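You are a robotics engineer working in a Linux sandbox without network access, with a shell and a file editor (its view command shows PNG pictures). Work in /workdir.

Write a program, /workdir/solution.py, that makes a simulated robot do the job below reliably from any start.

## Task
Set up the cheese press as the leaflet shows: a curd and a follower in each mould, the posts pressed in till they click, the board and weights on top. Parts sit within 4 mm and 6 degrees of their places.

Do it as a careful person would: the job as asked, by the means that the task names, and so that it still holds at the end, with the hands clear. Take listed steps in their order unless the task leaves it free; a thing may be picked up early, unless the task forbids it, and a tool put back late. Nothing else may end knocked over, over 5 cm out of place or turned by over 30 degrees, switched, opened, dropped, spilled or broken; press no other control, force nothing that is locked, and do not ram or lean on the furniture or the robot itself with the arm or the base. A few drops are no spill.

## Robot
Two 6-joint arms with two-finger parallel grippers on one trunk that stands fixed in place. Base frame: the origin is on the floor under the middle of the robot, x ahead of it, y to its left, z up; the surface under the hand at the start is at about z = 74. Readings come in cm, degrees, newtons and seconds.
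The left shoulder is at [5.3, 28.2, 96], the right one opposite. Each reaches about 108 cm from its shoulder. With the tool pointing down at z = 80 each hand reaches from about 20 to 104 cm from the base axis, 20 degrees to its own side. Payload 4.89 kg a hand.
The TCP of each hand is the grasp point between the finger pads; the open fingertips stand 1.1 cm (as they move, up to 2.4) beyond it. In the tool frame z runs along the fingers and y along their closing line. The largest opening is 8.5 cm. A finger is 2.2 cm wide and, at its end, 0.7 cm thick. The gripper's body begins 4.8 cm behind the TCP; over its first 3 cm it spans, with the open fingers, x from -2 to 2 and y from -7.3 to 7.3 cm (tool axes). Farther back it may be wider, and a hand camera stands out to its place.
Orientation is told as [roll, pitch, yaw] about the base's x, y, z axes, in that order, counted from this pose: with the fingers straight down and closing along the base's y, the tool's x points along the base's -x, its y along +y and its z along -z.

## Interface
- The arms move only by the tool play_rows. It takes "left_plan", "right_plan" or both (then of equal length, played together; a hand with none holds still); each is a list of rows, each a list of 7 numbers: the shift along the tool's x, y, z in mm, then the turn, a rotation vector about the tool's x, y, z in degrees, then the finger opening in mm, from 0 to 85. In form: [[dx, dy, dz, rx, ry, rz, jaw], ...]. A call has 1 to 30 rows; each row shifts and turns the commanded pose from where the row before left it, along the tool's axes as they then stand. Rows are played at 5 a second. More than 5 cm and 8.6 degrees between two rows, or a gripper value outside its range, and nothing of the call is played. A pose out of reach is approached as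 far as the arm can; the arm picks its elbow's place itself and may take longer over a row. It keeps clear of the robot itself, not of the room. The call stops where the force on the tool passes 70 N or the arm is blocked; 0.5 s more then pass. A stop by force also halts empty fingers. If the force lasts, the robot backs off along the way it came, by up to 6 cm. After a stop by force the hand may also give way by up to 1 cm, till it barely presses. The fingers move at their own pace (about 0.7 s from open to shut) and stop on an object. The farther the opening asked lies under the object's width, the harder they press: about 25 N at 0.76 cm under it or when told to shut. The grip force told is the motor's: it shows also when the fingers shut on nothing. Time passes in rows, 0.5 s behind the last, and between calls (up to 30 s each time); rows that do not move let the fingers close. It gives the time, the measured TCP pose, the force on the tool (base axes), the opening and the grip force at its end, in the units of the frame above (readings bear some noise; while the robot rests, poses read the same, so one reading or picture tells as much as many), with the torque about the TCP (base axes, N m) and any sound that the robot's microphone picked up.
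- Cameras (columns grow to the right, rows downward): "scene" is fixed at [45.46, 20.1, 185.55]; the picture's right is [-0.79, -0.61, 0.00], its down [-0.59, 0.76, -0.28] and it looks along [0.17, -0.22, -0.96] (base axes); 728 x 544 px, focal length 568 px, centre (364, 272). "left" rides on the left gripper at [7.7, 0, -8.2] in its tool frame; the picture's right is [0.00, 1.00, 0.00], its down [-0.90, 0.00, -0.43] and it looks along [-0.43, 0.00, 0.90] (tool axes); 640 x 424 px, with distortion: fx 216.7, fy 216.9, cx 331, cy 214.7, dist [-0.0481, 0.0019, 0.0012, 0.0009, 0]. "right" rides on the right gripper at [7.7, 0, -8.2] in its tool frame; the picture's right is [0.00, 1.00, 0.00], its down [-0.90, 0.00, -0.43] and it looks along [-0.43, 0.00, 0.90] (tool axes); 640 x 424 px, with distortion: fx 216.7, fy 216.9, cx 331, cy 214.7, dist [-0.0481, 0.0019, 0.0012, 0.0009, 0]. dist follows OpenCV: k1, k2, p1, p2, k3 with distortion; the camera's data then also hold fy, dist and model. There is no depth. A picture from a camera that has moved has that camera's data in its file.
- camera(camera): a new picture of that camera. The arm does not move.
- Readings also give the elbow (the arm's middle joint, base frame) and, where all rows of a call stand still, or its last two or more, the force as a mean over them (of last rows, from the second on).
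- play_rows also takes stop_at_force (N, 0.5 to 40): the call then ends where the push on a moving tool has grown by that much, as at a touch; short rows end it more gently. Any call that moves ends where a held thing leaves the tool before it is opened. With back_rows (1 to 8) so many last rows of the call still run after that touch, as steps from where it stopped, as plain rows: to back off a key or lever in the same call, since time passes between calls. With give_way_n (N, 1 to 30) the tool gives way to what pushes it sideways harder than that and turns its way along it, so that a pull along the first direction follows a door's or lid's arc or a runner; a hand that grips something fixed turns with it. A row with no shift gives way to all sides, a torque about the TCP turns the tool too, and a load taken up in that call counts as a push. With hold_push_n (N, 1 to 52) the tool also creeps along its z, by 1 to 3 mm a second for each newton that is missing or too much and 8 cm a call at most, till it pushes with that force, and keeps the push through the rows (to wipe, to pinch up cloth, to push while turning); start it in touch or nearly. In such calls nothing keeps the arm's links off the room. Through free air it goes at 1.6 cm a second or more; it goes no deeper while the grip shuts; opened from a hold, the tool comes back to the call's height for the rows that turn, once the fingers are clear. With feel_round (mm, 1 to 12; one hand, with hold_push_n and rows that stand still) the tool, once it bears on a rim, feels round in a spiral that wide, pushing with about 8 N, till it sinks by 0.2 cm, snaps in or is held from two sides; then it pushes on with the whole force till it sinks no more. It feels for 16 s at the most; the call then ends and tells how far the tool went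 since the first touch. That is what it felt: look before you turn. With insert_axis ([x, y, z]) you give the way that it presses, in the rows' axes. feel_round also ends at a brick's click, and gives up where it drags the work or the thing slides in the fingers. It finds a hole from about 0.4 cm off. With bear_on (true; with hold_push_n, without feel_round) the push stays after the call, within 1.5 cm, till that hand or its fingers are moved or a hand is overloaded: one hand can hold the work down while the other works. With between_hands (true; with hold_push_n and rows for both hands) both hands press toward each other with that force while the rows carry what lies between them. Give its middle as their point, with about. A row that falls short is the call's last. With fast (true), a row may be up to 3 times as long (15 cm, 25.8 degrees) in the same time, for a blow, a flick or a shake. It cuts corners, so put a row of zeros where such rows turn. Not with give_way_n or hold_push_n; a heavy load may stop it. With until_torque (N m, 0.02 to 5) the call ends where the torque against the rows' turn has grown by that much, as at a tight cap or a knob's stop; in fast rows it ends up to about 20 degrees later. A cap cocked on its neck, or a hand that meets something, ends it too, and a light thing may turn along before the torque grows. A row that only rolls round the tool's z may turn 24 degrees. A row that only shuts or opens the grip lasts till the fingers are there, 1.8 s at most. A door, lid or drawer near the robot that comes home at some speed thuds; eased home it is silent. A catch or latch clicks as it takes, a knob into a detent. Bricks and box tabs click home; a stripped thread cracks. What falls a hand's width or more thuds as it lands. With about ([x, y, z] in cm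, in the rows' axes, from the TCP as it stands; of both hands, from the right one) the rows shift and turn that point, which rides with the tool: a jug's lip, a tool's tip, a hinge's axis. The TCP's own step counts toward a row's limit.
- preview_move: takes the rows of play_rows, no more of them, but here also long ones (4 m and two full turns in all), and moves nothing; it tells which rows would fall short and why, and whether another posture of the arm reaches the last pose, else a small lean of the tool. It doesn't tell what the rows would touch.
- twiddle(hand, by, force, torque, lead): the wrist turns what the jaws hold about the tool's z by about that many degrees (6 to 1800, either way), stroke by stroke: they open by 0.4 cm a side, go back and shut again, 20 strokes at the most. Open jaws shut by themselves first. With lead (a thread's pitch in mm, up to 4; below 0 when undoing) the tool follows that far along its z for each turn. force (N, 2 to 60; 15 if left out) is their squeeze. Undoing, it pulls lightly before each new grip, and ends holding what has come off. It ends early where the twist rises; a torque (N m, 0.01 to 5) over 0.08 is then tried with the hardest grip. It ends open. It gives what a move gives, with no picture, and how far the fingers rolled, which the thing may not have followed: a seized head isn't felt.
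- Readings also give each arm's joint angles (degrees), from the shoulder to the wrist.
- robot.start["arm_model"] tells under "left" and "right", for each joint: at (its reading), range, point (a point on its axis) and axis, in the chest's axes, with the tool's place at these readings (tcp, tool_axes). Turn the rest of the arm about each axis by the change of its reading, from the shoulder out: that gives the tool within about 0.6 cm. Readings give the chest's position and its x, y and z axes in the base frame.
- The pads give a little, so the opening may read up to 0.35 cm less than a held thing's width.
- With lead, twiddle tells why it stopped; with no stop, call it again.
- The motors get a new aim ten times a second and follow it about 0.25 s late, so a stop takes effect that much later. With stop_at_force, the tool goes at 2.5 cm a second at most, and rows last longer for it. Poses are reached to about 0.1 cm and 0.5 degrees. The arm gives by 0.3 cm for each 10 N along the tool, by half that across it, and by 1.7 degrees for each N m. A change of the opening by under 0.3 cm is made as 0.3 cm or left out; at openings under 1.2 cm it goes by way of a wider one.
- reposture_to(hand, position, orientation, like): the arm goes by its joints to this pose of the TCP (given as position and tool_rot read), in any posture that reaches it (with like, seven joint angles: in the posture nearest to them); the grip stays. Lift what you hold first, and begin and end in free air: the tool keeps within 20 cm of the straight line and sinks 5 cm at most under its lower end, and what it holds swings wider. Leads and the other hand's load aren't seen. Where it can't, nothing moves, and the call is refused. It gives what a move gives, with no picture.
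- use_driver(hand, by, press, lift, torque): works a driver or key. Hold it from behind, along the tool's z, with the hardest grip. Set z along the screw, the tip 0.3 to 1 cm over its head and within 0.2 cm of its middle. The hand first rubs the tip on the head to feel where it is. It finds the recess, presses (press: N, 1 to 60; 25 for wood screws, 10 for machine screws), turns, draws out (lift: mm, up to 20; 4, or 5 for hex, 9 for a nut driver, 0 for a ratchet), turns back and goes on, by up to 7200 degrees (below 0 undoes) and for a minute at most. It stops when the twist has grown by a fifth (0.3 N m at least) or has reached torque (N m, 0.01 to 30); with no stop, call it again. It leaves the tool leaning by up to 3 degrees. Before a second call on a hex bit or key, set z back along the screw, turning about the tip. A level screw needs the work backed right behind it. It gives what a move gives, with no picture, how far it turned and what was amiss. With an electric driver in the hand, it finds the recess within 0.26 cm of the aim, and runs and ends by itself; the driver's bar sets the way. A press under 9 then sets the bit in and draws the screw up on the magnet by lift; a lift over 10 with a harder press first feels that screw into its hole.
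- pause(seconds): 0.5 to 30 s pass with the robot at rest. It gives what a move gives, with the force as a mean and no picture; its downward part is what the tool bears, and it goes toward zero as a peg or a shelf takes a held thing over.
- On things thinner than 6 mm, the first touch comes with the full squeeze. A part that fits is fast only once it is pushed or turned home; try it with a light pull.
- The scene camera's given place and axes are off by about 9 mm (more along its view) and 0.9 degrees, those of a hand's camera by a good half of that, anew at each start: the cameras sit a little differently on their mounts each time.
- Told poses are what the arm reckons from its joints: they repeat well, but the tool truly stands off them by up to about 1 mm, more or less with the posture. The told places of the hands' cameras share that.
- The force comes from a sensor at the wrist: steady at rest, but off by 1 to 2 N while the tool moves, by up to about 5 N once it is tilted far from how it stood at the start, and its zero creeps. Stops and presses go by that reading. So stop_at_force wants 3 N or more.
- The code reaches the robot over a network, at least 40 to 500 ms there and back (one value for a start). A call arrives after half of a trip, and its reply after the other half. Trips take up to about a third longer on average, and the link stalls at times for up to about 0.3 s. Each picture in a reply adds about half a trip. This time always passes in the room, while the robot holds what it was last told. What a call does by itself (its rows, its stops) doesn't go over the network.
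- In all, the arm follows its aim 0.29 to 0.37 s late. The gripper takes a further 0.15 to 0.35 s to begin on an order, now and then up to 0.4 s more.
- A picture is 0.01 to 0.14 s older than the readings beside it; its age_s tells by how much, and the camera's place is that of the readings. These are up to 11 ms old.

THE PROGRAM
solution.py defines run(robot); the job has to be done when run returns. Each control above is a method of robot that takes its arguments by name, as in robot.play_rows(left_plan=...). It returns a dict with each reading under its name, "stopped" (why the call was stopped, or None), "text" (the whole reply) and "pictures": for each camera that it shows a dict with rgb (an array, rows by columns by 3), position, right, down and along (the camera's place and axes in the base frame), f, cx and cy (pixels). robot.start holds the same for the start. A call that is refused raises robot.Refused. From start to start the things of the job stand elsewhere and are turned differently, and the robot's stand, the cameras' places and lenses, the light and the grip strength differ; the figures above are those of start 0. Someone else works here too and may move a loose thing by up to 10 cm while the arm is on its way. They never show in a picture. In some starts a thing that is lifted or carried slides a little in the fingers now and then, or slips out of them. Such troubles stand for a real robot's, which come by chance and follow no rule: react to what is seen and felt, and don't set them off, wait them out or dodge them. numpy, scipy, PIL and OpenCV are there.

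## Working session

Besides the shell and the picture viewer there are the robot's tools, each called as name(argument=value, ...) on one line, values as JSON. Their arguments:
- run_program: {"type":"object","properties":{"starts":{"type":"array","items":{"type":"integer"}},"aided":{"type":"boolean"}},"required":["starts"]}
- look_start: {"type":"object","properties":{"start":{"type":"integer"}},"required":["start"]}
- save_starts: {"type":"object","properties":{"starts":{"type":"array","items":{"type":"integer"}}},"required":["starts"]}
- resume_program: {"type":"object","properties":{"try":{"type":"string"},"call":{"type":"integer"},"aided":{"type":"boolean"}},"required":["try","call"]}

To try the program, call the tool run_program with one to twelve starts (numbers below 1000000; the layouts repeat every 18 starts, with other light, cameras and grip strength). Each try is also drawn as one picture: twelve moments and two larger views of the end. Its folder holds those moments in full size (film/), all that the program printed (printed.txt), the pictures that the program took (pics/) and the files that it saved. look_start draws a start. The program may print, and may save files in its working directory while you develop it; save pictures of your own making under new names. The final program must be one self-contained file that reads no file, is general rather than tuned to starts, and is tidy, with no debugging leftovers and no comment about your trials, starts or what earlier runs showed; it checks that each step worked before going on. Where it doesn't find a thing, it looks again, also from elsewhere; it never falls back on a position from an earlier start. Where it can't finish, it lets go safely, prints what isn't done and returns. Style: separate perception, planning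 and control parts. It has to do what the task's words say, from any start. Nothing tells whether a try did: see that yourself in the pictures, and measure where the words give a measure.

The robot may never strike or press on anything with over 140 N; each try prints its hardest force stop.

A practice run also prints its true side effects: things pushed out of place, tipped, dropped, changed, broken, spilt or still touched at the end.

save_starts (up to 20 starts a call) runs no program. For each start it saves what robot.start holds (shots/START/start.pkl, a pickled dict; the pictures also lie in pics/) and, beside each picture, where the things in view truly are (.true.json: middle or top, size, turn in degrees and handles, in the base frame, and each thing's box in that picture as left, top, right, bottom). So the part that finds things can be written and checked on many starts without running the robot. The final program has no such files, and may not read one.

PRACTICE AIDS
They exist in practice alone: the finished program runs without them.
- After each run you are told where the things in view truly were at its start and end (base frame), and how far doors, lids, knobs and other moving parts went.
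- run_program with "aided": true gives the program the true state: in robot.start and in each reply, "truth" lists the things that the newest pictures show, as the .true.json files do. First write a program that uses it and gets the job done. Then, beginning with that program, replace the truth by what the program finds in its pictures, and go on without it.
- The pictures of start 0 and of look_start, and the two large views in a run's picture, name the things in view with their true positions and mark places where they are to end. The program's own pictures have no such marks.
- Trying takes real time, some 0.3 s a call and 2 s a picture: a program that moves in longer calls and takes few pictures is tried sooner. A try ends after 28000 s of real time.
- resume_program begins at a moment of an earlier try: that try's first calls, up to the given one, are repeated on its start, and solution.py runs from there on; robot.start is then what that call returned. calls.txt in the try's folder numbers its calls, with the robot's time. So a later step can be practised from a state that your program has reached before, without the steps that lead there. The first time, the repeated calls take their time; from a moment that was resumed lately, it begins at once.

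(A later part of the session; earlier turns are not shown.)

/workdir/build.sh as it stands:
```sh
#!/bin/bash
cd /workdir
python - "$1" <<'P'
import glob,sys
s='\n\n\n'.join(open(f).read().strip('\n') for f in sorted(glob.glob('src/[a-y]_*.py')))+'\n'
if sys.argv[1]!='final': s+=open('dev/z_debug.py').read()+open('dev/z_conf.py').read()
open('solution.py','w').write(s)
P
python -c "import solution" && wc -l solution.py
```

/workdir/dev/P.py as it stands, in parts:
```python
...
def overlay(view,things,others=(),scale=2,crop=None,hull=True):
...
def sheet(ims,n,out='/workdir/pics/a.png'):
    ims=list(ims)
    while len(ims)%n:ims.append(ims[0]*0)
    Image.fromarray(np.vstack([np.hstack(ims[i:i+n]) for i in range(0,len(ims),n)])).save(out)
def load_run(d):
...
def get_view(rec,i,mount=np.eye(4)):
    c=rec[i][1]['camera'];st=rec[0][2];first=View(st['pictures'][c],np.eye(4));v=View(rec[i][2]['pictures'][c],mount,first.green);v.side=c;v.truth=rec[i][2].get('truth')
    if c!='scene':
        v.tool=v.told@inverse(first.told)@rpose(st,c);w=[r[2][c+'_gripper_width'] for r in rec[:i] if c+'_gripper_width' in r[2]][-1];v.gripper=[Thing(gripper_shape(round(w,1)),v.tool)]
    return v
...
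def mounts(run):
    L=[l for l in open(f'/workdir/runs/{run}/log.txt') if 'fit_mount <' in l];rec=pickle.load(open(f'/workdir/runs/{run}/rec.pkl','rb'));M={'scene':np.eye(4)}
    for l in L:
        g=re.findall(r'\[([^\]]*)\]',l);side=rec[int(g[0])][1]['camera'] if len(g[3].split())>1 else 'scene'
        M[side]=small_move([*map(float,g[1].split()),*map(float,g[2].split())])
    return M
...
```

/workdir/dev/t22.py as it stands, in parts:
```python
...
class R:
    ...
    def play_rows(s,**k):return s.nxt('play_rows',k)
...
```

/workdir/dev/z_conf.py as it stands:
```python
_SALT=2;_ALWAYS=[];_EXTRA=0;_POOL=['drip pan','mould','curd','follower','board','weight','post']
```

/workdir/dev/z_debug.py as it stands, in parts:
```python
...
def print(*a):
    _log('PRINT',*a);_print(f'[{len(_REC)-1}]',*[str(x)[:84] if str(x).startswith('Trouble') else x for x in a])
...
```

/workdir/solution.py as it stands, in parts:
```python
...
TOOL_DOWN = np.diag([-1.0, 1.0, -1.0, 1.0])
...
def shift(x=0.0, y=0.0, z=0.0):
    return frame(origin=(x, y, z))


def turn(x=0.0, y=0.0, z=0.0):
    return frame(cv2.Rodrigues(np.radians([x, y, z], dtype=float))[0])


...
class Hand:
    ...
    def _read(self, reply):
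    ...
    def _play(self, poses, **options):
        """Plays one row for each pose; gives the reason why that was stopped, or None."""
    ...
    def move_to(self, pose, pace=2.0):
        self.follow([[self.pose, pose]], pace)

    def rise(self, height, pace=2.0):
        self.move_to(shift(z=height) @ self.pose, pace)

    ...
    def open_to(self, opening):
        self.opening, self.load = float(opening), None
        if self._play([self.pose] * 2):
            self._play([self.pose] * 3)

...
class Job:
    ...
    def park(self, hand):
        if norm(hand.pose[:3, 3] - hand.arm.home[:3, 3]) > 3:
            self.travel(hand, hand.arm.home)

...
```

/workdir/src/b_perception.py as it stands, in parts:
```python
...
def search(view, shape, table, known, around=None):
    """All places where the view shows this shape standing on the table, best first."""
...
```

```bash
cd /workdir && cat > dev/t44.py <<'E'
import glob,re,sys
# all curd grasps: widths and forces
for f in sorted(glob.glob('runs/0[23]*/log.txt')):
    L=open(f).read().split('\n');cur=None
    for n,l in enumerate(L):
        if 'grasp/open_to' in l:
            m=re.search(r' w ([\d.]+) ([\d.-]+)',l);w,g=float(m[1]),float(m[2])
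            if cur is None:cur=[]
            cur.append(f"{w:.2f}/{g:.1f}"+('!' if 'STOP' in l else ''))
        elif cur is not None:
            if len(cur)>2:
                nx=[re.search(r' w ([\d.]+) ([\d.-]+)',x) for x in L[n:n+14]]
                nx=[m[2] for m in nx if m and float(m[1])<5.2]
                print(f[5:17],' '.join(cur[2:]),'| then',' '.join(nx[:6]))
            cur=None
E
python dev/t44.py | tail -75
```

```text
021_start4/l 5.00/0.0 4.72/0.7 4.40/2.0 | then 2.7 3.1 2.1 2.9 3.1 2.7
021_start4/l 4.96/0.2 4.68/1.1 4.40/3.0 | then 2.8 2.6 2.8 3.0 2.9 2.8
021_start5/l 5.05/0.0 4.76/0.6 4.44/3.2 | then 2.6 2.9 2.2 2.4 2.7 2.8
021_start5/l 4.99/0.1 4.73/1.3 4.47/1.6 | then 2.2 2.0 1.7 1.9 1.1 2.0
021_start6/l 4.96/0.1 4.68/1.1 4.33/3.9 | then 3.2 3.7 3.0 3.6 3.3 3.3
021_start6/l 4.96/0.1 4.72/0.9 4.33/4.5 | then 4.2 0.1 0.0 0.1
021_start6/l 5.04/0.1 4.76/0.7 4.24/3.7 | then 3.6 3.7 3.6 3.6 3.7
022_start100 4.96/0.0 4.72/0.8 4.48/2.4 | then 1.6 1.8 2.2 2.1 1.3 2.1
022_start100 5.04/0.0 5.41/1.6! 4.72/0.5 4.48/2.5 | then 2.3 2.0 1.9 2.0 2.0 2.1
022_start101 5.04/0.0 4.75/0.1! 4.75/0.2 4.49/2.5 | then 2.0 2.1 2.1 1.7 2.3 2.2
022_start101 5.04/0.1 4.29/15.9 4.51/2.0 | then 2.0 1.9 2.3 2.2 2.4 1.8
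022_start102 5.01/0.1 4.72/0.8 4.49/1.5! 4.49/1.9 | then 1.8 1.8 1.6 1.2 1.4 1.6
022_start102 5.04/0.0 4.64/1.8 4.45/2.9 | then 3.3 2.9 2.4 2.3 2.9 2.7
022_start103 4.97/0.0 4.68/0.8 4.45/2.1 | then 2.0 1.9 2.2 2.2 1.7 2.0
022_start103 5.04/0.1 4.72/0.4! 4.76/0.8 4.52/0.0! 4.45/1.0 | then 1.0 1.4 0.9 1.3 1.3 1.6
022_start104 4.99/0.0 4.72/0.8 4.40/3.3 | then 3.1 3.0 2.6 3.5 2.7 2.5
022_start104 4.96/0.1 4.72/0.7 4.48/2.7 | then 1.1 1.9 1.1 1.9 2.0 1.4
022_start105 5.04/0.3 4.76/0.4! 4.76/0.9 4.45/3.3 | then 3.2 2.9 2.0 2.4 2.7 2.4
022_start105 5.01/0.1 4.73/0.7 4.45/2.5 | then 2.9 2.4 2.5 1.8 2.3 2.6
022_start106 4.98/0.0 4.71/1.0 4.41/3.0 | then 2.5 2.9 2.7 2.1 3.0 2.9
022_start106 5.02/0.1 4.71/0.2 4.41/2.7 | then 2.4 2.3 2.4 2.1 2.7 2.6
022_start107 5.04/0.0 4.80/1.0! 4.80/0.8 4.47/2.2 | then 2.0 2.2 1.8 2.6 2.3 2.2
022_start107 5.04/0.0 4.77/0.6 4.44/2.2 | then 2.4 1.6 1.8 2.6 2.0 1.5
022_start109 4.99/0.0 4.71/1.2 4.65/3.9! 4.43/2.8 | then 2.8 2.8 2.2 2.5 2.4
022_start109 4.99/0.1 4.77/0.1! 4.77/0.4 4.59/3.0! 4.43/2.3 | then 2.2 2.2 2.4 2.1 2.3 2.0
022_start111 5.03/0.0 4.77/0.8 4.44/1.1! 4.44/0.9 | then 0.6 1.0 0.9 1.1 0.8 1.1
022_start111 5.03/0.1 4.77/0.5 4.48/2.1! 4.44/2.0 | then 1.3 1.6 1.5 1.9 1.1 1.2
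023_start212 5.00/0.0 4.73/1.1 4.44/3.0 | then 2.5 2.6 2.7 2.4 2.9 3.1
023_start212 5.00/0.1 4.73/0.1 4.44/2.4 | then 2.1 2.0 3.1 2.0 2.1 2.6
023_start213 4.99/0.2 4.71/0.9 4.50/1.2! 4.50/1.7 | then 1.6 1.6 1.9 1.1 1.2 2.2
023_start213 5.05/0.2 4.77/0.1! 4.77/0.3 4.68/0.1! 4.50/1.6 | then 0.6 1.4 1.4 1.1 1.7 1.3
023_start215 5.08/0.1 4.32/18.7 4.52/2.0 | then 2.3 2.2 1.4 1.3 1.7 2.3
023_start215 4.99/0.1 4.73/0.4 4.44/2.4 | then 2.4 2.0 2.0 2.6 2.3 2.4
023_start216 4.99/0.7 4.74/1.0 4.48/1.3! 4.48/1.3 | then 1.8 0.9 0.9 1.4 1.5 1.6
023_start216 4.96/0.1 4.67/0.8 4.48/1.9! 4.48/1.4 | then 1.4 1.3 1.2 1.2 1.0 0.7
023_start217 5.01/0.2 4.72/1.1 4.39/2.8 | then 2.5 2.4 2.8 1.9 2.2 2.6
023_start217 5.01/0.1 4.72/0.8 4.39/2.4 | then 2.3 2.5 3.0 2.6 2.9 3.4
023_start218 5.04/0.1 4.76/0.7 4.49/2.6 | then 2.5 2.3 2.6 2.4 2.2
023_start218 5.01/0.1 4.72/0.1 4.49/2.9 | then 2.7 2.4 2.5 2.2 2.5 2.6
023_start219 5.03/0.3 4.62/2.2 4.44/3.1 | then 2.7 2.5 3.1 3.0 2.5 1.8
023_start219 5.00/0.2 4.77/0.0! 4.81/0.4 4.51/2.6! 4.48/1.2 | then 1.2 1.2 1.1 1.5 1.3 0.9
023_start220 5.04/0.1 4.77/0.3 4.44/1.1! 4.44/1.1 | then 0.9 0.6 1.0 0.9 1.2 1.1
023_start220 5.04/0.0 4.77/0.1! 4.77/0.9 4.41/2.9 | then 2.8 2.4 3.1 2.6 3.0 3.0
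023_start221 4.99/0.1 4.74/0.6 4.51/1.6 | then 1.6 1.7 1.6 2.0 2.4 1.6
023_start221 4.99/0.0 4.74/0.4 4.48/1.8 | then 1.7 1.5 0.9 1.6 1.4 1.5
023_start222 4.99/0.2 4.76/0.5 4.47/0.5! 4.47/1.1 | then 1.1 1.1 1.1 1.3 0.8 0.8
023_start222 4.96/0.0 4.73/1.4 4.44/2.9 | then 2.5 2.0 2.7 2.7 3.3 2.0
023_start223 5.04/0.0 4.60/1.3 4.48/1.0! 4.48/1.3 | then 1.4 1.3 0.9 1.3 1.3 1.4
023_start223 5.08/0.1 4.56/1.7 4.48/1.4! 4.48/1.3 | then 1.5 1.5 1.9 1.2 1.1 1.6
030_start217 5.01/0.0 4.72/0.7 4.39/2.2 | then 1.9 1.8 2.4 2.3 2.4 2.3
030_start217 5.01/0.0 4.72/1.0 4.45/2.3 | then 3.1 2.7 2.8 2.1 2.5 2.4
030_start323 5.04/0.1 4.80/1.0! 4.80/0.7 4.49/2.5 | then 2.6 2.1 2.3 1.8 2.0 2.3
030_start323 4.99/0.0 4.72/1.3 4.49/2.6 | then 2.2 2.5 2.9 2.4 2.0 2.6
030_start327 5.03/0.2 4.76/1.0 4.45/0.0! 4.49/1.1 | then 0.5 0.0 0.0 0.0
030_start327 5.07/3.3 4.76/3.5 4.45/4.9 | then 1.8 2.0 1.6 2.4 1.4 1.9
030_start327 5.00/0.1 4.73/0.3 4.28/2.9 | then 2.6 2.6 2.8 2.3 2.2 2.3
030_start327 4.96/0.0 4.69/0.6 4.39/3.5 | then 3.1 3.2 3.4 3.0 3.1 3.1
030_start338 5.00/0.1 4.72/0.3 4.43/3.3 | then 2.2 2.8 2.8 2.2 3.1 2.6
030_start338 5.00/0.0 4.75/1.0 4.43/2.7 | then 2.1 2.5 2.1 2.6 2.3 1.8
030_start341 4.99/0.1 4.71/0.6 4.37/3.7 | then 3.7 3.9 3.9 3.4 3.6 4.0
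030_start341 5.05/0.1 4.77/0.1 4.37/3.1 | then 2.6 0.1 0.0 0.1
030_start341 4.99/0.1 4.65/1.5 4.43/2.9 | then 2.8 3.0 3.1 2.9 3.1 3.0
030_start343 5.04/0.2 4.60/2.1 4.48/1.1! 4.48/1.4 | then 1.7 1.1 1.3 1.1 1.0 1.1
030_start343 4.96/0.1 4.72/1.7 4.44/3.0 | then 2.5 2.5 2.6 2.5 2.5 2.9
030_start358 5.04/0.1 4.59/2.6 4.47/2.6 | then 2.4 2.2 2.5 1.6 2.2 2.3
030_start358 5.01/0.4 4.71/0.9 4.44/2.3 | then 3.0 2.9 2.6 2.9 2.5 3.3
030_start361 5.04/0.2 5.00/2.1! 4.77/0.6 4.48/2.9 | then 2.2 2.0 2.5 2.7 2.7 2.3
030_start361 5.04/0.1 4.64/7.3 4.52/2.5 | then 1.3 1.8 2.1 2.2 1.9 1.5
030_start369 5.03/0.0 4.56/1.5 4.44/1.7! 4.40/0.8 | then 1.0 0.8 1.1 1.8 0.8 1.8
030_start369 5.00/0.1 4.73/0.9 4.44/0.1! 4.44/0.6 | then 
030_start369 5.03/0.0 4.67/0.0! 4.73/0.3 4.40/3.2 | then 1.8 2.9 2.6 2.4 2.6 2.3
030_start377 5.04/0.1 4.71/0.5! 4.71/0.2 4.53/4.2! 4.53/1.3! | then 1.6 1.4 1.3 1.6 1.6 1.5
030_start377 5.01/0.0 4.71/0.4 4.44/2.8 | then 2.5 2.9 1.6 2.6 2.0 1.7
030_start386 4.96/0.1 4.72/0.7 4.48/2.4 | then 2.0 2.4 2.4 2.0 1.7 2.1
030_start386 5.04/0.1 4.72/0.0! 4.72/0.4 4.44/3.2 | then 3.6 2.5 1.6 1.8 2.1 2.2
```

```bash
cd /workdir && cat > dev/t45.py <<'E'
exec(open('dev/P.py').read())
run='030_start369';rec=load_run(run);M=mounts(run);ims=[]
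for i in (173,176,212,215):
    v=get_view(rec,i,M['right'])
    for t in v.truth:
        if 'curd' in t['name']:print(i,t)
    ims.append(overlay(v,[],scale=2,crop=(330,230,130),hull=False))
sheet(ims,4)
for i in (181,182,183): print(rec[i][1],rec[i][2]['text'])
E
python dev/t45.py | cut -c1-400; ./lq 030_start327 92 345 | cut -c1-170 | grep -v "travel\|adjust\|choose\|pick right\|pick left" | head -120
```

```text
173 {'name': 'curd round', 'centre': [47.5, -38.1, 76.0], 'size': [4.9, 4.9, 4.0], 'yaw': -144.0, 'tilt': 0, 'foot_top_z': [74.0, 78.0]}
173 {'name': 'curd round', 'centre': [73.9, 3.1, 79.8], 'size': [4.9, 4.9, 4.0], 'yaw': -128.0, 'tilt': 0, 'foot_top_z': [77.8, 81.8]}
176 {'name': 'curd round', 'centre': [47.5, -38.1, 76.0], 'size': [4.9, 4.9, 4.0], 'yaw': -144.0, 'tilt': 0, 'foot_top_z': [74.0, 78.0]}
176 {'name': 'curd round', 'centre': [73.9, 3.1, 79.8], 'size': [4.9, 4.9, 4.0], 'yaw': -128.0, 'tilt': 0, 'foot_top_z': [77.8, 81.8]}
212 {'name': 'curd round', 'centre': [47.5, -38.2, 76.0], 'size': [4.9, 4.9, 4.0], 'yaw': -144.0, 'tilt': 0, 'foot_top_z': [74.0, 78.0]}
212 {'name': 'curd round', 'centre': [73.9, 3.1, 79.8], 'size': [4.9, 4.9, 4.0], 'yaw': -128.0, 'tilt': 0, 'foot_top_z': [77.8, 81.8]}
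215 {'name': 'curd round', 'centre': [47.5, -38.2, 76.0], 'size': [4.9, 4.9, 4.0], 'yaw': -144.0, 'tilt': 0, 'foot_top_z': [74.0, 78.0]}
215 {'name': 'curd round', 'centre': [73.9, 3.1, 79.8], 'size': [4.9, 4.9, 4.0], 'yaw': -128.0, 'tilt': 0, 'foot_top_z': [77.8, 81.8]}
{'right_plan': [[0.0, 0.0, 0.0, 0.0, 0.0, 0.0, 47.0], [0.0, 0.0, 0.0, 0.0, 0.0, 0.0, 47.0]]} t: 437.1
left_position: [32.12, 62.97, 106.01]
left_tool_rot: [-0.1, 0.2, -0.2]
left_contact_force: [0.6, -0.1, -0.8]
left_mean force: [0.48, -0.16, -0.69]
left_ft_torque: [0.02, 0.1, -0.01]
left_gripper_width: 6.89
left_grasp_force: 0.1
left_joint angles: [-62.3, -25.3, 0.0, 121.4, 95.9, 90.2, -62.4]
left_elbow: [-1.79, 25.58, 134.39]
right_position: [47.56, -38.18, 78.28]
right_tool_rot: [-0.1, -0.1, 14.6]
right_contact_force: [-1.3, 0.7, 0.0]
right_mean force: [-1.34, 0.64, -0.29]
right_ft_torque: [-0.1, -0.14, 0.0]
right_gripper_width: 4.73
right_grasp_force: 0.9
right_joint angles: [-13.4, 15.0, 0.0, 136.9, 152.0, 90.0, -28.0]
right_elbow: [16.9, -43.92, 137.01]
right joints allow a turn about the tool's z of: [200.0, -140.0]
chest position: [0.01, -0.03, 95.97]
chest axes: [[1.0, 0.0, 0.0], [0.0, 1.0, 0.0], [0.0, 0.0, 1.0]]
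{'right_plan': [[0.0, 0.0, 0.0, 0.0, 0.0, 0.0, 44.0], [0.0, 0.0, 0.0, 0.0, 0.0, 0.0, 44.0]]} t: 439.2
left_position: [32.13, 62.97, 106.01]
left_tool_rot: [-0.1, 0.2, -0.2]
left_contact_force: [0.4, -0.5, -0.7]
left_mean force: [0.48, -0.17, -0.68]
left_ft_torque: [0.07, 0.07, -0.01]
left_gripper_width: 6.89
left_grasp_force: 0.0
left_joint angles: [-62.3, -25.3, 0.0, 121.4, 95.9, 90.2, -62.4]
left_elbow: [-1.79, 25.58, 134.39]
right_position: [47.54, -38.18, 78.2]
right_tool_rot: [0.0, 0.0, 14.6]
right_contact_force: [-1.2, 0.4, 0.0]
right_mean force: [-1.47, 0.64, 1.4]
right_ft_torque: [-0.07, -0.14, 0.0]
right_gripper_width: 4.44
right_grasp_force: 0.1
right_joint angles: [-13.5, 15.2, 0.0, 136.9, 152.1, 90.0, -28.1]
right_elbow: [17.0, -43.91, 136.99]
right joints allow a turn about the tool's z of: [200.0, -140.0]
chest position: [0.01, -0.03, 95.97]
chest axes: [[1.0, 0.0, 0.0], [0.0, 1.0, 0.0], [0.0, 0.0, 1.0]]
stopped in row 2 (right hand): the held thing left the tool; the commanded pose is now the measured one
{'right_plan': [[0.0, 0.0, 0.0, 0.0, 0.0, 0.0, 44.0], [0.0, 0.0, 0.0, 0.0, 0.0, 0.0, 44.0], [0.0, 0.0, 0.0, 0.0, 0.0, 0.0, 44.0]]} t: 440.9
left_position: [32.12, 62.97, 106.01]
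left_tool_rot: [-0.1, 0.2, -0.2]
left_contact_force: [0.6, -0.7, -0.7]
left_mean force: [0.49, -0.16, -0.71]
left_ft_torque: [0.1, 0.1, 0.0]
left_gripper_width: 6.89
left_grasp_force: 0.1
left_joint angles: [-62.3, -25.3, 0.0, 121.4, 95.9, 90.2, -62.4]
left_elbow: [-1.79, 25.58, 134.39]
right_position: [47.54, -38.17, 78.2]
right_tool_rot: [0.0, 0.0, 14.6]
right_contact_force: [-1.1, 0.8, -0.8]
right_mean force: [-1.25, 0.66, -0.51]
right_ft_torque: [-0.13, -0.11, 0.0]
right_gripper_width: 4.44
right_grasp_force: 0.6
right_joint angles: [-13.5, 15.2, 0.0, 136.9, 152.1, 90.0, -28.0]
right_elbow: [17.0, -43.91, 136.99]
right joints allow a turn about the tool's z of: [200.0, -140.0]
chest position: [0.01, -0.03, 95.97]
chest axes: [[1.0, 0.0, 0.0], [0.0, 1.0, 0.0], [0.0, 0.0, 1.0]]
[94] observe curd m1.00 at [48.67 -33.64 76.46] t12.8 ERR [-0.03 0.06 0.06] tilt 13
[96] l pick/feel_down/feel_along 12 [48.25,-33.77,78.6] [3.3,-12.2,-6.2] F [0.3,0.7,2.3] w 7.51 0.0 
[97] observe curd m1.00 at [48.75 -33.66 76.46] t12.8 ERR [0.05 0.04 0.06] tilt 13
[99] l pick/grasp/open_to 2 [48.25,-33.78,78.61] [4.0,-12.1,-6.3] F [0.1,0.5,1.4] w 5.64 0.1 
[100] l pick/grasp/open_to 2 [48.26,-33.78,78.61] [4.0,-12.1,-6.3] F [0.1,0.6,1.5] w 5.3 0.0 
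[101] l pick/grasp/open_to 2 [48.25,-33.78,78.61] [4.0,-12.1,-6.3] F [0.1,0.6,1.5] w 5.03 0.2 
[102] l pick/grasp/open_to 2 [48.25,-33.79,78.61] [3.9,-12.1,-6.3] F [0.0,0.6,1.5] w 4.76 1.0 
[103] l pick/grasp/open_to 2 [48.28,-33.76,78.57] [3.9,-12.1,-6.3] F [0.2,0.1,1.4] w 4.45 0.0 STOP stopped in row 2 (left hand): the held thing left the tool
[104] l pick/grasp/open_to 3 [48.28,-33.77,78.58] [3.9,-12.1,-6.3] F [0.2,0.2,1.0] w 4.49 1.1 
[105] l rise/move_to 7 [48.27,-33.74,80.58] [3.9,-12.1,-6.3] F [-0.3,0.0,-0.3] w 4.45 0.5 
[106] PRINT Trouble: the curd has slipped out of the fingers.
[107] l rise/move_to 6 [69.08,-8.37,95.7] [-0.2,0.2,-29.7] F [-0.1,0.2,-0.2] w 4.45 0.0 
[128] looks_empty < add_stray False
[128] looks_empty < add_stray None
[128] looks_empty < add_stray None
[128] looks_empty < add_stray None
[128] looks_empty < add_stray True
[128] looks_empty < add_stray True
[128] looks_empty < add_stray True
[128] looks_empty < add_stray None
[128] looks_empty < add_stray None
[128] looks_empty < add_stray False
[128] looks_empty < add_stray None
[128] looks_empty < add_stray None
[128] looks_empty < add_stray True
[128] looks_empty < add_stray True
[128] looks_empty < add_stray False
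[128] looks_empty < add_stray True
[128] looks_empty < add_stray None
[128] looks_empty < add_stray False
[128] fit < best_of curd m0.93 at [61.46 -19.59 76.34] t90.1 ERR [-0.04 0.01 0.04] tilt 90
[128] fit < best_of curd m0.93 at [61.46 -19.59 76.34] t89.9 ERR [-0.04 0.01 0.04] tilt 90
[128] fit < best_of curd m0.46 at [61.47 -19.4 75.9] t10.1 ERR [-0.03 0.2 -0.4] tilt 90
[128] fit < best_of curd m0.50 at [61.43 -19.29 76.47] t57.5 ERR [-0.07 0.31 0.17] tilt 90
[128] fit < best_of curd m0.57 at [61.39 -19.6 76.21] t63.2 ERR [-0.11 0. -0.09] tilt 90
[128] fit < best_of curd m0.49 at [61.42 -19.7 76.48] t80.6 ERR [-0.08 -0.1 0.18] tilt 90
[128] fit < best_of curd m0.50 at [61.39 -19.34 76.17] t32.8 ERR [-0.11 0.26 -0.13] tilt 90
[128] fit < best_of curd m0.58 at [61.35 -19.55 76.37] t71.8 ERR [-0.15 0.05 0.07] tilt 90
[128] fit < best_of curd m0.38 at [61.28 -19.69 75.8] t10.5 ERR [-0.22 -0.09 -0.5] tilt 90
[128] fit < best_of curd m0.71 at [61.5 -19.6 76.36] t98.9 ERR [0. 0. 0.06] tilt 90
[128] fit < best_of curd m0.46 at [61.33 -19.36 76.32] t153.6 ERR [-0.17 0.24 0.02] tilt 90
[128] fit < best_of curd m0.33 at [61.26 -19.39 76.35] t104.9 ERR [-0.24 0.21 0.05] tilt 90
[128] fit < best_of curd m0.22 at [61.95 -17.27 77.61] t13.7 ERR [0.45 2.33 1.31] tilt 90
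[128] fit < best_of curd m0.31 at [61.56 -18.33 76.83] t1.6 ERR [0.06 1.27 0.53] tilt 90
[128] fit < best_of curd m0.46 at [61.42 -19.4 76.03] t10.1 ERR [-0.08 0.2 -0.27] tilt 90
[128] find_stray < add_stray curd m0.83 at [61.46 -19.55 76.3] t90.0 ERR [-0.04 0.05 0.] tilt 90
[135] right_way_round < study curd m0.85 at [61.52 -19.56 76.33] t89.5 ERR [0.02 0.04 0.03] tilt 90
[138] observe curd m1.00 at [61.93 -19.5 76.13] t88.0 ERR [0.43 0.1 -0.17] tilt 90
[140] r pick/feel_down/feel_along 14 [59.68,-20.06,76.92] [0.0,-43.0,12.9] F [0.7,-1.9,2.5] w 7.51 0.0 
[141] observe curd m0.31 at [61.01 -19.33 76.13] t88.0 ERR [-0.49 0.27 -0.17] tilt 90
[141] PRINT Trouble: a curd has left its place.
[142] r rise/move_to 6 [59.65,-20.06,81.86] [0.0,-43.0,12.9] F [1.0,-1.7,1.9] w 7.51 0.0 
[162] looks_empty < add_stray False
[162] looks_empty < add_stray None
[162] looks_empty < add_stray None
[162] looks_empty < add_stray None
[162] looks_empty < add_stray True
[162] looks_empty < add_stray True
[162] looks_empty < add_stray True
[162] looks_empty < add_stray None
[162] looks_empty < add_stray None
[162] looks_empty < add_stray False
[162] looks_empty < add_stray None
[162] looks_empty < add_stray None
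[162] looks_empty < add_stray True
[162] looks_empty < add_stray True
[162] looks_empty < add_stray False
[162] looks_empty < add_stray True
[162] looks_empty < add_stray None
[162] looks_empty < add_stray False
[162] fit < best_of curd m0.94 at [61.49 -19.57 76.32] t90.1 ERR [-0.01 0.03 0.02] tilt 90
[162] fit < best_of curd m0.47 at [61.51 -19.38 75.94] t10.2 ERR [0.01 0.22 -0.36] tilt 90
[162] fit < best_of curd m0.45 at [61.41 -19.37 76.18] t24.2 ERR [-0.09 0.23 -0.12] tilt 90
[162] fit < best_of curd m0.57 at [61.45 -19.52 76.13] t63.7 ERR [-0.05 0.08 -0.17] tilt 90
[162] fit < best_of curd m0.52 at [61.43 -19.25 76.08] t31.6 ERR [-0.07 0.35 -0.22] tilt 90
[162] fit < best_of curd m0.48 at [61.41 -19.29 76.56] t47.1 ERR [-0.09 0.31 0.26] tilt 90
[162] fit < best_of curd m0.58 at [61.4 -19.54 76.29] t71.5 ERR [-0.1 0.06 -0.01] tilt 90
[162] fit < best_of curd m0.52 at [61.44 -19.27 76.5] t58.2 ERR [-0.06 0.33 0.2] tilt 90
[162] fit < best_of curd m0.50 at [61.44 -19.69 76.5] t81.4 ERR [-0.06 -0.09 0.2] tilt 90
[162] fit < best_of curd m0.39 at [61.26 -19.69 75.77] t10.1 ERR [-0.24 -0.09 -0.53] tilt 90
[162] fit < best_of curd m0.46 at [61.47 -19.34 76.01] t166.6 ERR [-0.03 0.26 -0.29] tilt 90
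[162] fit < best_of curd m0.70 at [61.57 -19.6 76.38] t100.2 ERR [0.07 0. 0.08] tilt 90
[162] fit < best_of curd m0.24 at [61.93 -17.34 77.6] t12.3 ERR [0.43 2.26 1.3] tilt 90
[162] fit < best_of curd m0.32 at [61.59 -18.41 76.81] t1.5 ERR [0.09 1.19 0.51] tilt 90
[162] fit < best_of curd m0.47 at [61.45 -19.42 76.06] t9.6 ERR [-0.05 0.18 -0.24] tilt 90
[162] find_stray < add_stray curd m0.00 at [61.49 -19.54 76.28] t89.8 ERR [-0.01 0.06 -0.02] tilt 90
[169] right_way_round < study curd m0.87 at [61.52 -19.56 76.33] t90.0 ERR [0.02 0.04 0.03] tilt 90
[172] observe curd m0.98 at [61.95 -19.49 76.16] t87.3 ERR [0.45 0.11 -0.14] tilt 90
[174] r pick/feel_down/feel_along 14 [59.58,-20.02,76.92] [-0.2,-42.3,12.7] F [0.8,-1.1,3.0] w 7.51 0.1 
[175] observe curd m0.34 at [61.78 -19.5 76.16] t87.3 ERR [0.28 0.1 -0.14] tilt 90
[175] PRINT Trouble: a curd has left its place.
[176] r rise/move_to 6 [59.56,-20.02,81.9] [-0.2,-42.3,12.7] F [0.8,-1.6,2.1] w 7.51 0.0 
[196] looks_empty < add_stray False
[196] looks_empty < add_stray None
[196] looks_empty < add_stray None
[196] looks_empty < add_stray None
[196] looks_empty < add_stray True
[196] looks_empty < add_stray True
[196] looks_empty < add_stray True
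[196] looks_empty < add_stray None
[196] looks_empty < add_stray None
[196] looks_empty < add_stray False
[196] looks_empty < add_stray None
[196] looks_empty < add_stray None
[196] looks_empty < add_stray True
[196] looks_empty < add_stray True
[196] looks_empty < add_stray False
[196] looks_empty < add_stray False
[196] looks_empty < add_stray None
[196] looks_empty < add_stray False
[196] fit < best_of curd m0.71 at [69.03 -0.83 83.06] t22.2 ERR [7.53 18.77 6.76] tilt 90
[196] fit < best_of curd m0.63 at [68.95 -0.59 83.85] t41.3 ERR [7.45 19.01 7.55] tilt 90
[196] fit < best_of curd m0.36 at [69.37 -1.61 84.26] t32.4 ERR [7.87 17.99 7.96] tilt 90
[196] fit < best_of curd m0.59 at [69.08 -0.63 83.26] t112.6 ERR [7.58 18.97 6.96] tilt 90
[196] fit < best_of curd m0.58 at [69.02 -0.56 83.7] t50.5 ERR [7.52 19.04 7.4] tilt 90
[196] fit < best_of curd m0.57 at [68.98 -0.58 83.49] t122.3 ERR [7.48 19.02 7.19] tilt 90
[196] fit < best_of curd m0.29 at [70.05 -3.1 82.76] t27.1 ERR [8.55 16.5 6.46] tilt 90
[196] fit < best_of curd m0.53 at [69.13 -0.57 83.74] t68.8 ERR [7.63 19.03 7.44] tilt 90
[196] fit < best_of curd m0.35 at [69.15 -6.66 85.35] t55.0 ERR [7.65 12.94 9.05] tilt 90
[196] fit < best_of curd m0.69 at [69.29 -8.25 82.88] t17.8 ERR [7.79 11.35 6.58] tilt 90
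```

View /workdir/pics/a.png

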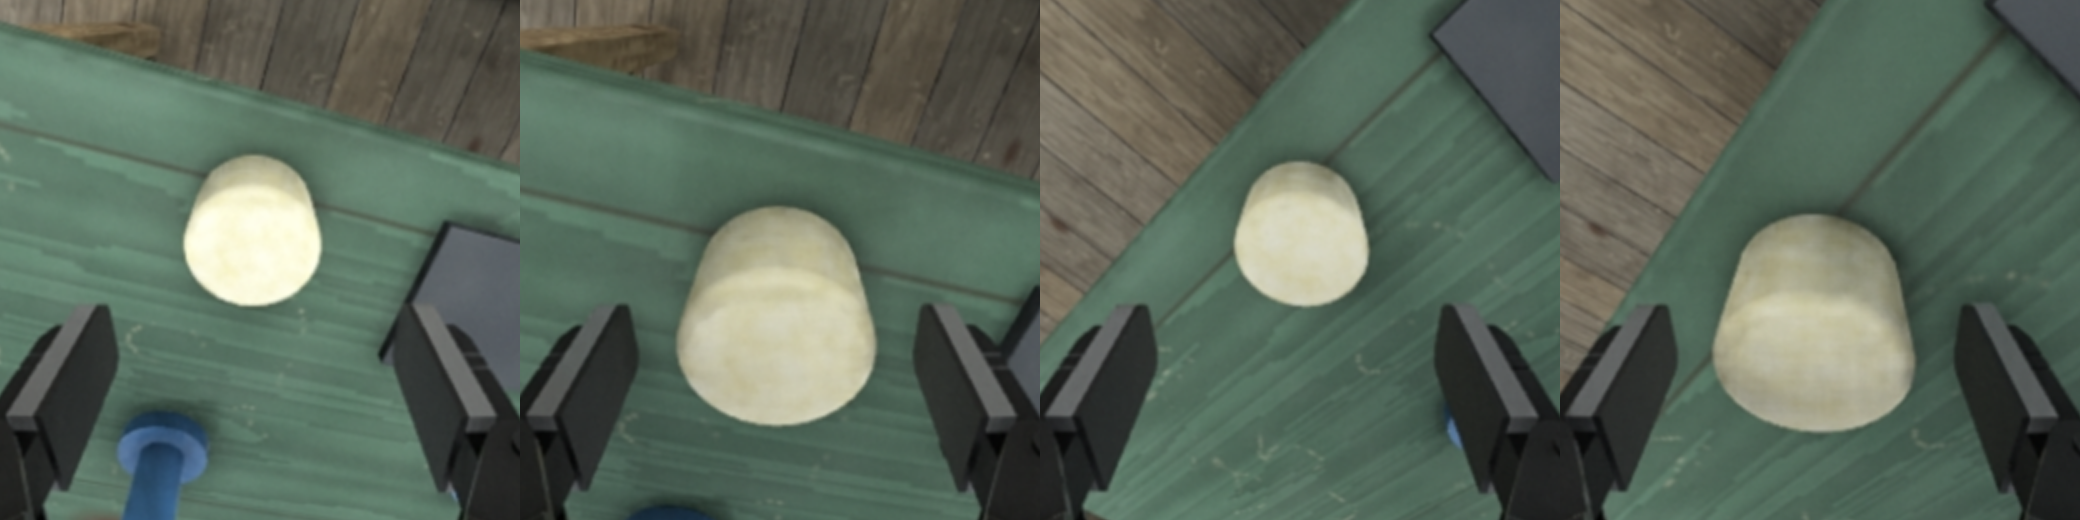

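```bash
cd /workdir && ls dev runs | head -120 | tr '\n' ' '; grep -ln "curd" dev/*.py | tr '\n' ' '; for r in runs/00[1-4]*; do echo $r; head -c 1500 $r/printed.txt; done | cut -c1-200 | head -90
```

```text
dev: H.py P.py ba.py c7.npy col.py geo.py hem.txt lib0.py lib1.py moves.py ov.py pic.py replay.py show.py sub.py t1.py t10.py t11.py t12.py t13.py t14.py t15.py t16.py t17.py t18.py t19.py t2.py t20.py t21.py t22.py t23.py t24.py t25.py t26.py t27.py t28.py t29.py t3.py t30.py t31.py t32.py t33.py t34.py t35.py t36.py t37.py t38.py t39.py t4.py t40.py t41.py t42.py t43.py t44.py t45.py t5.py t6.py t7.py t8.py t9.py x1.py z_conf.py z_debug.py  runs: 002_start0 003_start7 004_start0 004_start7 005_start1 005_start2 005_start3 005_start4 005_start5 005_start6 005_start7 005_start8 006_start4 007_start1 007_start14 007_start6 007_start7 009_start1 009_start14 009_start15 009_start6 010_start9 011_start1 011_start14 012_start1 012_start2 012_start3 012_start4 013_start10 013_start11 013_start12 013_start5 013_start7 013_start8 014_start8 015_start8 016_start8 017_start0 017_start11 017_start12 017_start13 017_start16 017_start17 018_start16 019_start16 020_start16 021_start15 021_start16 021_start17 021_start4 021_start5 021_start6 022_start100 022_start101 dev/P.py dev/ov.py dev/t10.py dev/t12.py dev/t44.py dev/t45.py dev/z_conf.py dev/z_debug.py runs/002_start0
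[{'name': 'cheese press base', 'centre': [76.8, -8.4, 75.8], 'size': [24.4, 14.0, 3.6], 'yaw': -90.0, 'tilt': 0, 'foot_top_z': [74.0, 77.6]}, {'name': 'drip pan', 'centre': [83.3, -34.2, 75.0], 'size'
l go [ 35.  55. 105.] [0, 0, 0] -> [ 34.95  54.99 105.03] [0.0, 0.0, -0.1] F [ 0.  -0.5 -0.2] [0.06, -0.02, -0.01] w 8.52 0.1 t 2.8 None 
r go [ 35. -60. 105.] [0, 0, 0] -> [ 35.02 -59.98 104.9 ] [0.0, 0.0, 0.0] F [ 0.   0.2 -0.2] [-0.02, 0.02, 0.0] w 8.52 0.1 t 6.5 None 
r go [ 78.69 -26.26  90.  ] [0, 0, 104.0] -> [ 78.66 -26.24  89.99] [0.0, -0.2, 104.1] F [-0.3 -0.3  0.2] [0.02, -0.06, 0.0] w 2.56 0.0 t 10.8 None 
r go [ 78.69 -26.26  77.33] None -> [ 78.73 -26.19  77.31] [-0.1, -0.2, 104.1] F [-0.3 -0.2  0.6] [0.03, -0.01, 0.02] w 2.56 0.1 t 13.8 None 
r grip 0 -> [ 78.73 -26.19  77.32] [0.0, -0.2, 104.1] F [0.1 0.1 0.6] [-0.02, 0.01, 0.01] w 0.28 24.8 t 16.0 None 
r go [ 78.69 -26.26  88.  ] None -> [ 78.69 -26.24  88.01] [-0.2, -0.2, 104.1] F [ 0.  -0.2 -2.1] [0.03, -0.07, -0.01] w 0.28 24.4 t 18.5 None 
   TRUTH heldpan [([72.5, -27.8, 85.6], -76.0, 1, [84.5, 86.7])]
r go [63.97 -4.16 88.  ] [0, 0, -6.0] -> [63.92 -4.15 88.  ] [0.3, 0.1, -6.0] F [ 0.1 -0.2 -1.5] [-0.01, 0.0, -0.01] w 0.28 24.2 t 22.9 None 
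r go [63.97 -4.16 81.5 ] None -> [63.96 -4.17 81.55] [0.3, 0.1, -5.9] F [ 0.   0.1 -1.3] [-0.1, 0.01, 0.02] w 0.28 24.5 t 25.0 None 
   TRUTH overbase [([64.6, 2.1, 79.2], 174.0, 1, [78.1, 80.3])]
r go [63.97 -4.16 79.8 ] None -> [63.95 -4.15 80.32] [0.3, -0.1, -6.0] F [-0.1 -0.1  0.9] [-0.01, 0.02, 0.02] w 0.28 24.6 t 28.0 stopped in row 10 (right hand): the force on the tool changed by as muc
calls 392 pics 87 cpu 26 snaps 4
runs/004_start7
[45] line 1345, in put
    self.travel(hand, hover @ shift(z=1) @ aligned(seat.shape, plan.place @ plan.load.pose, seat.pose) @ inverse(hand.load.pose), legs=2)
    ~~~~~~~~~~~^^^^^^^^^^^^^^^^^^^^^^^^^^^^^^^^^^^^^^^^^^^^^^^^^^^^^^^^^^^^^^^^^^^^^^^^^^^^^^^^^^^^^^^^^^^^^^^^^^^^^^^^^^^^^^^^^^^^^^^^^^
  File "solution.py", line 1201, in travel
    hand.follow(path[:legs], pace=3.0 if hand.load else 4.5)
    ~~~~~~~~~~~^^^^^^^^^^^^^^^^^^^^^^^^^^^^^^^^^^^^^^^^^^^^^
  File "solution.py", line 1081, in follow
    raise Trouble(f"the {self.side} arm was {stopped}")
<run_path>.Trouble: the right arm was stopped in row 8 (right hand): the held thing left the tool; the commanded pose is now the measured one

calls 49 pics 16 cpu 9 snaps 0
```

```bash
cd /workdir && cat > dev/x2.py <<'E'


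def run(robot):
    job = Job(robot)
    curds = sorted([t for t in robot.start["truth"] if "curd" in t["name"] and t["tilt"] < 2], key=lambda t: t["centre"][1])
    hand = job.hands["right"]
    job.park(job.hands["left"])
    SEQS = [(4.55,), (5.6, 4.55), (5.15, 4.55), (5.2, 4.85, 4.55), (5.6, 4.4), (5.6, 4.7), (5.3, 5.0, 4.7, 4.4)]
    out = {s: [] for s in SEQS}
    for k, curd in enumerate(curds):
        x, y, z = curd["centre"]
        for j, yaw in enumerate((-60, 0, 60)):
            pose = shift(x, y, z + 2.25) @ turn(z=yaw) @ TOOL_DOWN
            hand.open_to(7.5)
            if j == 0:
                hand.move_to(shift(z=100 - hand.pose[2, 3]) @ hand.pose)
                hand.move_to(shift(z=100 - pose[2, 3]) @ pose, 4)
            hand.move_to(shift(z=6) @ pose)
            hand.move_to(pose)
            hand.move_to(pose)
            for seq in SEQS[:-1] * 2 + SEQS[-1:]:
                s = ""
                for o in seq:
                    hand.opening = o
                    stopped = hand._play([hand.pose] * 2)
                    if o < 4.9:
                        s += f"{hand.width:.2f}/{hand.squeeze:.1f}" + ("!" if stopped else ",")
                stopped = hand._play([hand.pose] * 4)
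                s += f"{hand.squeeze:.1f}" + ("!" if stopped else "")
                out[seq].append(s)
                hand.open_to(7.5)
                hand.move_to(pose)
            hand.move_to(shift(z=6) @ pose)
    for seq in SEQS:
        print(seq, " ".join(out[seq]))
E
./build.sh final && cat dev/x2.py >> solution.py
```

```text
2164 solution.py
```

run_program(starts=[369], aided=true)

```text
start 369: the program crashed; ended at 0 s after 0 calls; force stops 0; side effects: none; picture: runs/031_start369/film.png
truly, at the start (base frame, cm): cheese press base middle [72.7, -0.4, 75.8], turned -110.0 degrees; drip pan middle [73.5, -26.9, 75.0], turned 170.0 degrees; cheese mould middle [56.6, 8.4, 77.3], turned -92.0 degrees; curd round middle [47.5, -38.1, 76.0], turned -144.0 degrees; follower middle [60.5, -19.8, 76.9], turned -5.0 degrees; cheese mould middle [53.1, -51.6, 77.3], turned 87.0 degrees; curd round middle [49.8, -22.6, 76.8], turned -139.0 degrees; follower middle [63.1, -39.4, 76.9], turned -81.0 degrees; pressing board middle [63.5, 27.0, 76.4], turned -90.0 degrees; iron weight middle [84.7, 37.7, 75.3], turned -114.0 degrees; iron weight middle [54.5, 44.3, 75.3], turned 163.0 degrees; iron weight middle [50.9, 17.0, 75.3], turned 57.0 degrees; press post middle [75.8, 35.7, 83.1], turned -90.0 degrees; press post middle [75.8, 30.7, 83.1], turned -90.0 degrees; press post middle [75.7, 25.7, 83.1], turned -90.0 degrees; press post middle [75.7, 20.7, 83.1], turned -90.0 degrees
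truly, at the end (base frame, cm): cheese press base middle [72.7, -0.4, 75.8], turned -110.0 degrees; drip pan middle [73.5, -26.9, 75.0], turned 170.0 degrees; cheese mould middle [56.6, 8.4, 77.3], turned -92.0 degrees; curd round middle [47.5, -38.1, 76.0], turned -144.0 degrees; follower middle [60.5, -19.8, 76.9], turned -5.0 degrees; cheese mould middle [53.1, -51.6, 77.3], turned 87.0 degrees; curd round middle [49.8, -22.6, 76.8], turned -139.0 degrees; follower middle [63.1, -39.4, 76.9], turned -81.0 degrees; pressing board middle [63.5, 27.0, 76.4], turned -90.0 degrees; iron weight middle [84.7, 37.7, 75.3], turned -114.0 degrees; iron weight middle [54.5, 44.3, 75.3], turned 163.0 degrees; iron weight middle [50.9, 17.0, 75.3], turned 57.0 degrees; press post middle [75.8, 35.7, 83.1], turned -90.0 degrees; press post middle [75.8, 30.7, 83.1], turned -90.0 degrees; press post middle [75.7, 25.7, 83.1], turned -90.0 degrees; press post middle [75.7, 20.7, 83.1], turned -90.0 degrees
Traceback (most recent call last):
  File "solution.py", line 2170, in run
    hand = job.hands["right"]
           ~~~~~~~~~^^^^^^^^^
KeyError: 'right'
```

```bash
cd /workdir && sed -i 's/    hand = job.hands\["right"\]/    left, hand = job.hands.values()/; s/job.park(job.hands\["left"\])/job.park(left)/' dev/x2.py && ./build.sh final && cat dev/x2.py >> solution.py
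```

```text
2164 solution.py
```

run_program(starts=[358], aided=true)

```text
start 358: the program ran to its end; ended at 728 s after 437 calls; force stops 0; side effects: none; picture: runs/032_start358/film.png
truly, at the start (base frame, cm): cheese press base middle [75.0, 4.4, 75.8], turned -92.0 degrees; drip pan middle [86.0, -19.7, 75.0], turned 0.0 degrees; cheese mould middle [63.6, -39.8, 77.3], turned 13.0 degrees; curd round middle [60.2, 7.3, 76.0], turned -169.0 degrees; follower middle [75.6, -46.3, 76.9], turned 83.0 degrees; cheese mould middle [62.2, -30.6, 77.3], turned -79.0 degrees; curd round middle [81.3, -32.1, 76.0], turned 69.0 degrees; follower middle [72.4, -14.2, 76.9], turned -30.0 degrees; pressing board middle [74.0, 31.9, 76.4], turned -92.0 degrees; iron weight middle [63.9, 50.8, 75.3], turned -83.0 degrees; iron weight middle [60.6, 39.2, 75.3], turned -27.0 degrees; iron weight middle [60.2, 18.4, 75.3], turned 58.0 degrees; press post middle [87.4, 35.8, 83.1], turned -91.0 degrees; press post middle [87.3, 30.8, 83.1], turned -91.0 degrees; press post middle [87.2, 25.8, 83.1], turned -91.0 degrees; press post middle [87.1, 20.8, 83.1], turned -91.0 degrees
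truly, at the end (base frame, cm): cheese press base middle [75.0, 4.4, 75.8], turned -92.0 degrees; drip pan middle [86.0, -19.7, 75.0], turned 0.0 degrees; cheese mould middle [63.6, -39.8, 77.3], turned 13.0 degrees; curd round middle [60.2, 7.3, 76.0], turned -170.0 degrees; follower middle [75.6, -46.3, 76.9], turned 83.0 degrees; cheese mould middle [62.2, -30.6, 77.3], turned -79.0 degrees; curd round middle [81.2, -32.2, 76.0], turned 61.0 degrees; follower middle [72.4, -14.2, 76.9], turned -30.0 degrees; pressing board middle [74.0, 31.9, 76.4], turned -92.0 degrees; iron weight middle [63.9, 50.8, 75.3], turned -83.0 degrees; iron weight middle [60.6, 39.2, 75.3], turned -27.0 degrees; iron weight middle [60.2, 18.4, 75.3], turned 58.0 degrees; press post middle [87.4, 35.8, 83.1], turned -91.0 degrees; press post middle [87.3, 30.8, 83.1], turned -91.0 degrees; press post middle [87.2, 25.8, 83.1], turned -91.0 degrees; press post middle [87.1, 20.8, 83.1], turned -91.0 degrees
(4.55,) 4.59/1.3,1.7 4.59/1.8!0.5 4.53/2.9,1.7 4.56/1.1!1.5 4.59/1.4,1.2 4.71/2.4!1.3 4.56/1.9,2.2 4.59/1.5,1.6 4.59/1.1,1.2 4.59/1.1,1.2 4.59/1.4!1.3 4.59/0.9,1.9
(5.6, 4.55) 4.59/1.4,1.9 3.96/10.8!0.8 4.53/1.8,2.0 4.59/0.7,0.7 4.59/0.6!1.2 4.53/1.5,1.0 4.59/1.0,1.7 4.68/0.8!1.0 4.53/2.2,1.9 4.53/1.4,1.3 4.59/1.1!1.7 4.65/0.1!0.9
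(5.15, 4.55) 4.59/1.4!1.1 4.56/1.0,1.4 4.59/1.7,1.8 4.59/0.0!0.7 4.47/1.7,2.1 4.56/0.9,0.7 4.56/1.8,2.3 4.59/1.3,1.4 4.53/1.2,1.2 4.47/1.8,1.2 4.65/0.7!0.7 4.59/1.4,1.7
(5.2, 4.85, 4.55) 4.89/0.0,4.56/1.8,1.5 4.89/0.2,4.59/1.6,0.9 4.89/0.3,4.68/1.2!0.9 4.83/0.1,4.56/1.5,0.5 4.89/0.0,4.59/0.8!0.6 4.89/0.2,4.56/0.0,1.5! 4.89/0.5,4.56/1.9,2.3 4.89/0.5,4.59/1.5,1.4 4.83/0.1,4.56/0.9,1.3 4.89/0.3,5.52/0.3!1.2 4.83/0.4,5.52/0.2!1.2 4.89/0.1,4.59/1.7!1.1
(5.6, 4.4) 4.44/2.6,2.4 4.47/2.3,2.2 4.47/1.3!1.5 4.44/1.5,1.3 4.47/2.3,2.3 4.47/1.7,2.7 4.47/2.6,2.0 4.47/2.2,2.2 4.44/1.7,2.1 4.44/1.4,1.4 4.47/2.0,2.6 4.44/2.6,2.3
(5.6, 4.7) 4.77/0.0!0.8 4.71/0.5,1.0 4.68/0.6,0.6 4.77/0.5,0.7 4.77/0.9,0.2 4.71/0.8,0.6 4.71/0.7,0.8 4.71/0.1!0.4 4.77/1.0,0.1 4.80/1.0,0.3 4.71/0.1!0.9 4.77/0.6,0.8
(5.3, 5.0, 4.7, 4.4) 4.71/0.5,4.41/2.7,2.1 4.77/0.3,4.44/1.7,2.2 4.71/0.9,4.41/1.9,2.2 4.56/1.7,4.47/1.7!1.6 4.71/0.9,4.41/2.6,2.4 4.80/0.3,4.41/2.8,3.4
```

```bash
cd /workdir && cat > dev/x2.py <<'E'


def run(robot):
    import pickle
    job = Job(robot)
    curds = sorted([t for t in robot.start["truth"] if "curd" in t["name"] and t["tilt"] < 2], key=lambda t: t["centre"][1])
    left, hand = job.hands.values()
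    job.park(left)
    A = 4.55
    V = {"8.5": (8.5, [A, A], 0, {}), "6.5": (6.5, [A, A], 0, {}), "5.75": (5.75, [A, A], 0, {}),
         "ramp still": (6.05, [5.75, 5.45, 5.15, 4.85, A, A], 0, {}),
         "ramp move": (6.05, [5.75, 5.45, 5.15, 4.85, A, A, A, A], 1, {}),
         "ramp .6": (6.95, [6.35, 5.75, 5.15, A, A, A, A], 1, {}),
         "slow move": (5.6, list(np.linspace(5.55, A, 21)) + [A] * 3, 1, {}),
         "step move": (7.5, [A] * 6, 1, {}),
         "giveway": (7.5, [A] * 4, 0, {"give_way_n": 10})}
    out = {s: [] for s in V}
    for k, curd in enumerate(curds):
        x, y, z = curd["centre"]
        for j, yaw in enumerate(np.linspace(-70, 70, 12)):
            pose = shift(x, y, z + 2.25) @ turn(z=yaw) @ TOOL_DOWN
            hand.open_to(7.5)
            if j == 0:
                hand.move_to(shift(z=100 - hand.pose[2, 3]) @ hand.pose)
                hand.move_to(shift(z=100 - pose[2, 3]) @ pose, 4)
            hand.move_to(pose)
            hand.move_to(pose)
            for name, (first, seq, move, options) in V.items():
                hand.open_to(first)
                w0 = hand.width
                rows = [[0, 0, 0.3 * move * (-1) ** i * (i < len(seq) // 2 * 2), 0, 0, 0, 10 * float(o)] for i, o in enumerate(seq)]
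                r = robot.play_rows(right_plan=rows, **options)
                hand._read(r)
                a = (hand.width, hand.squeeze, bool(r["stopped"]))
                hand.opening = A
                stopped = hand._play([hand.pose] * 3)
                out[name].append((w0, *a, hand.width, hand.squeeze, bool(stopped)))
    hand.open_to(7.5)
    hand.rise(8)
    pickle.dump(out, open("out.pkl", "wb"))
    for name, rows in out.items():
        print(name, "".join("!" if r[3] or r[6] else "." for r in rows), np.round(np.mean([r[4:6] for r in rows], 0), 2))
E
./build.sh final && cat dev/x2.py >> solution.py
```

```text
2164 solution.py
```

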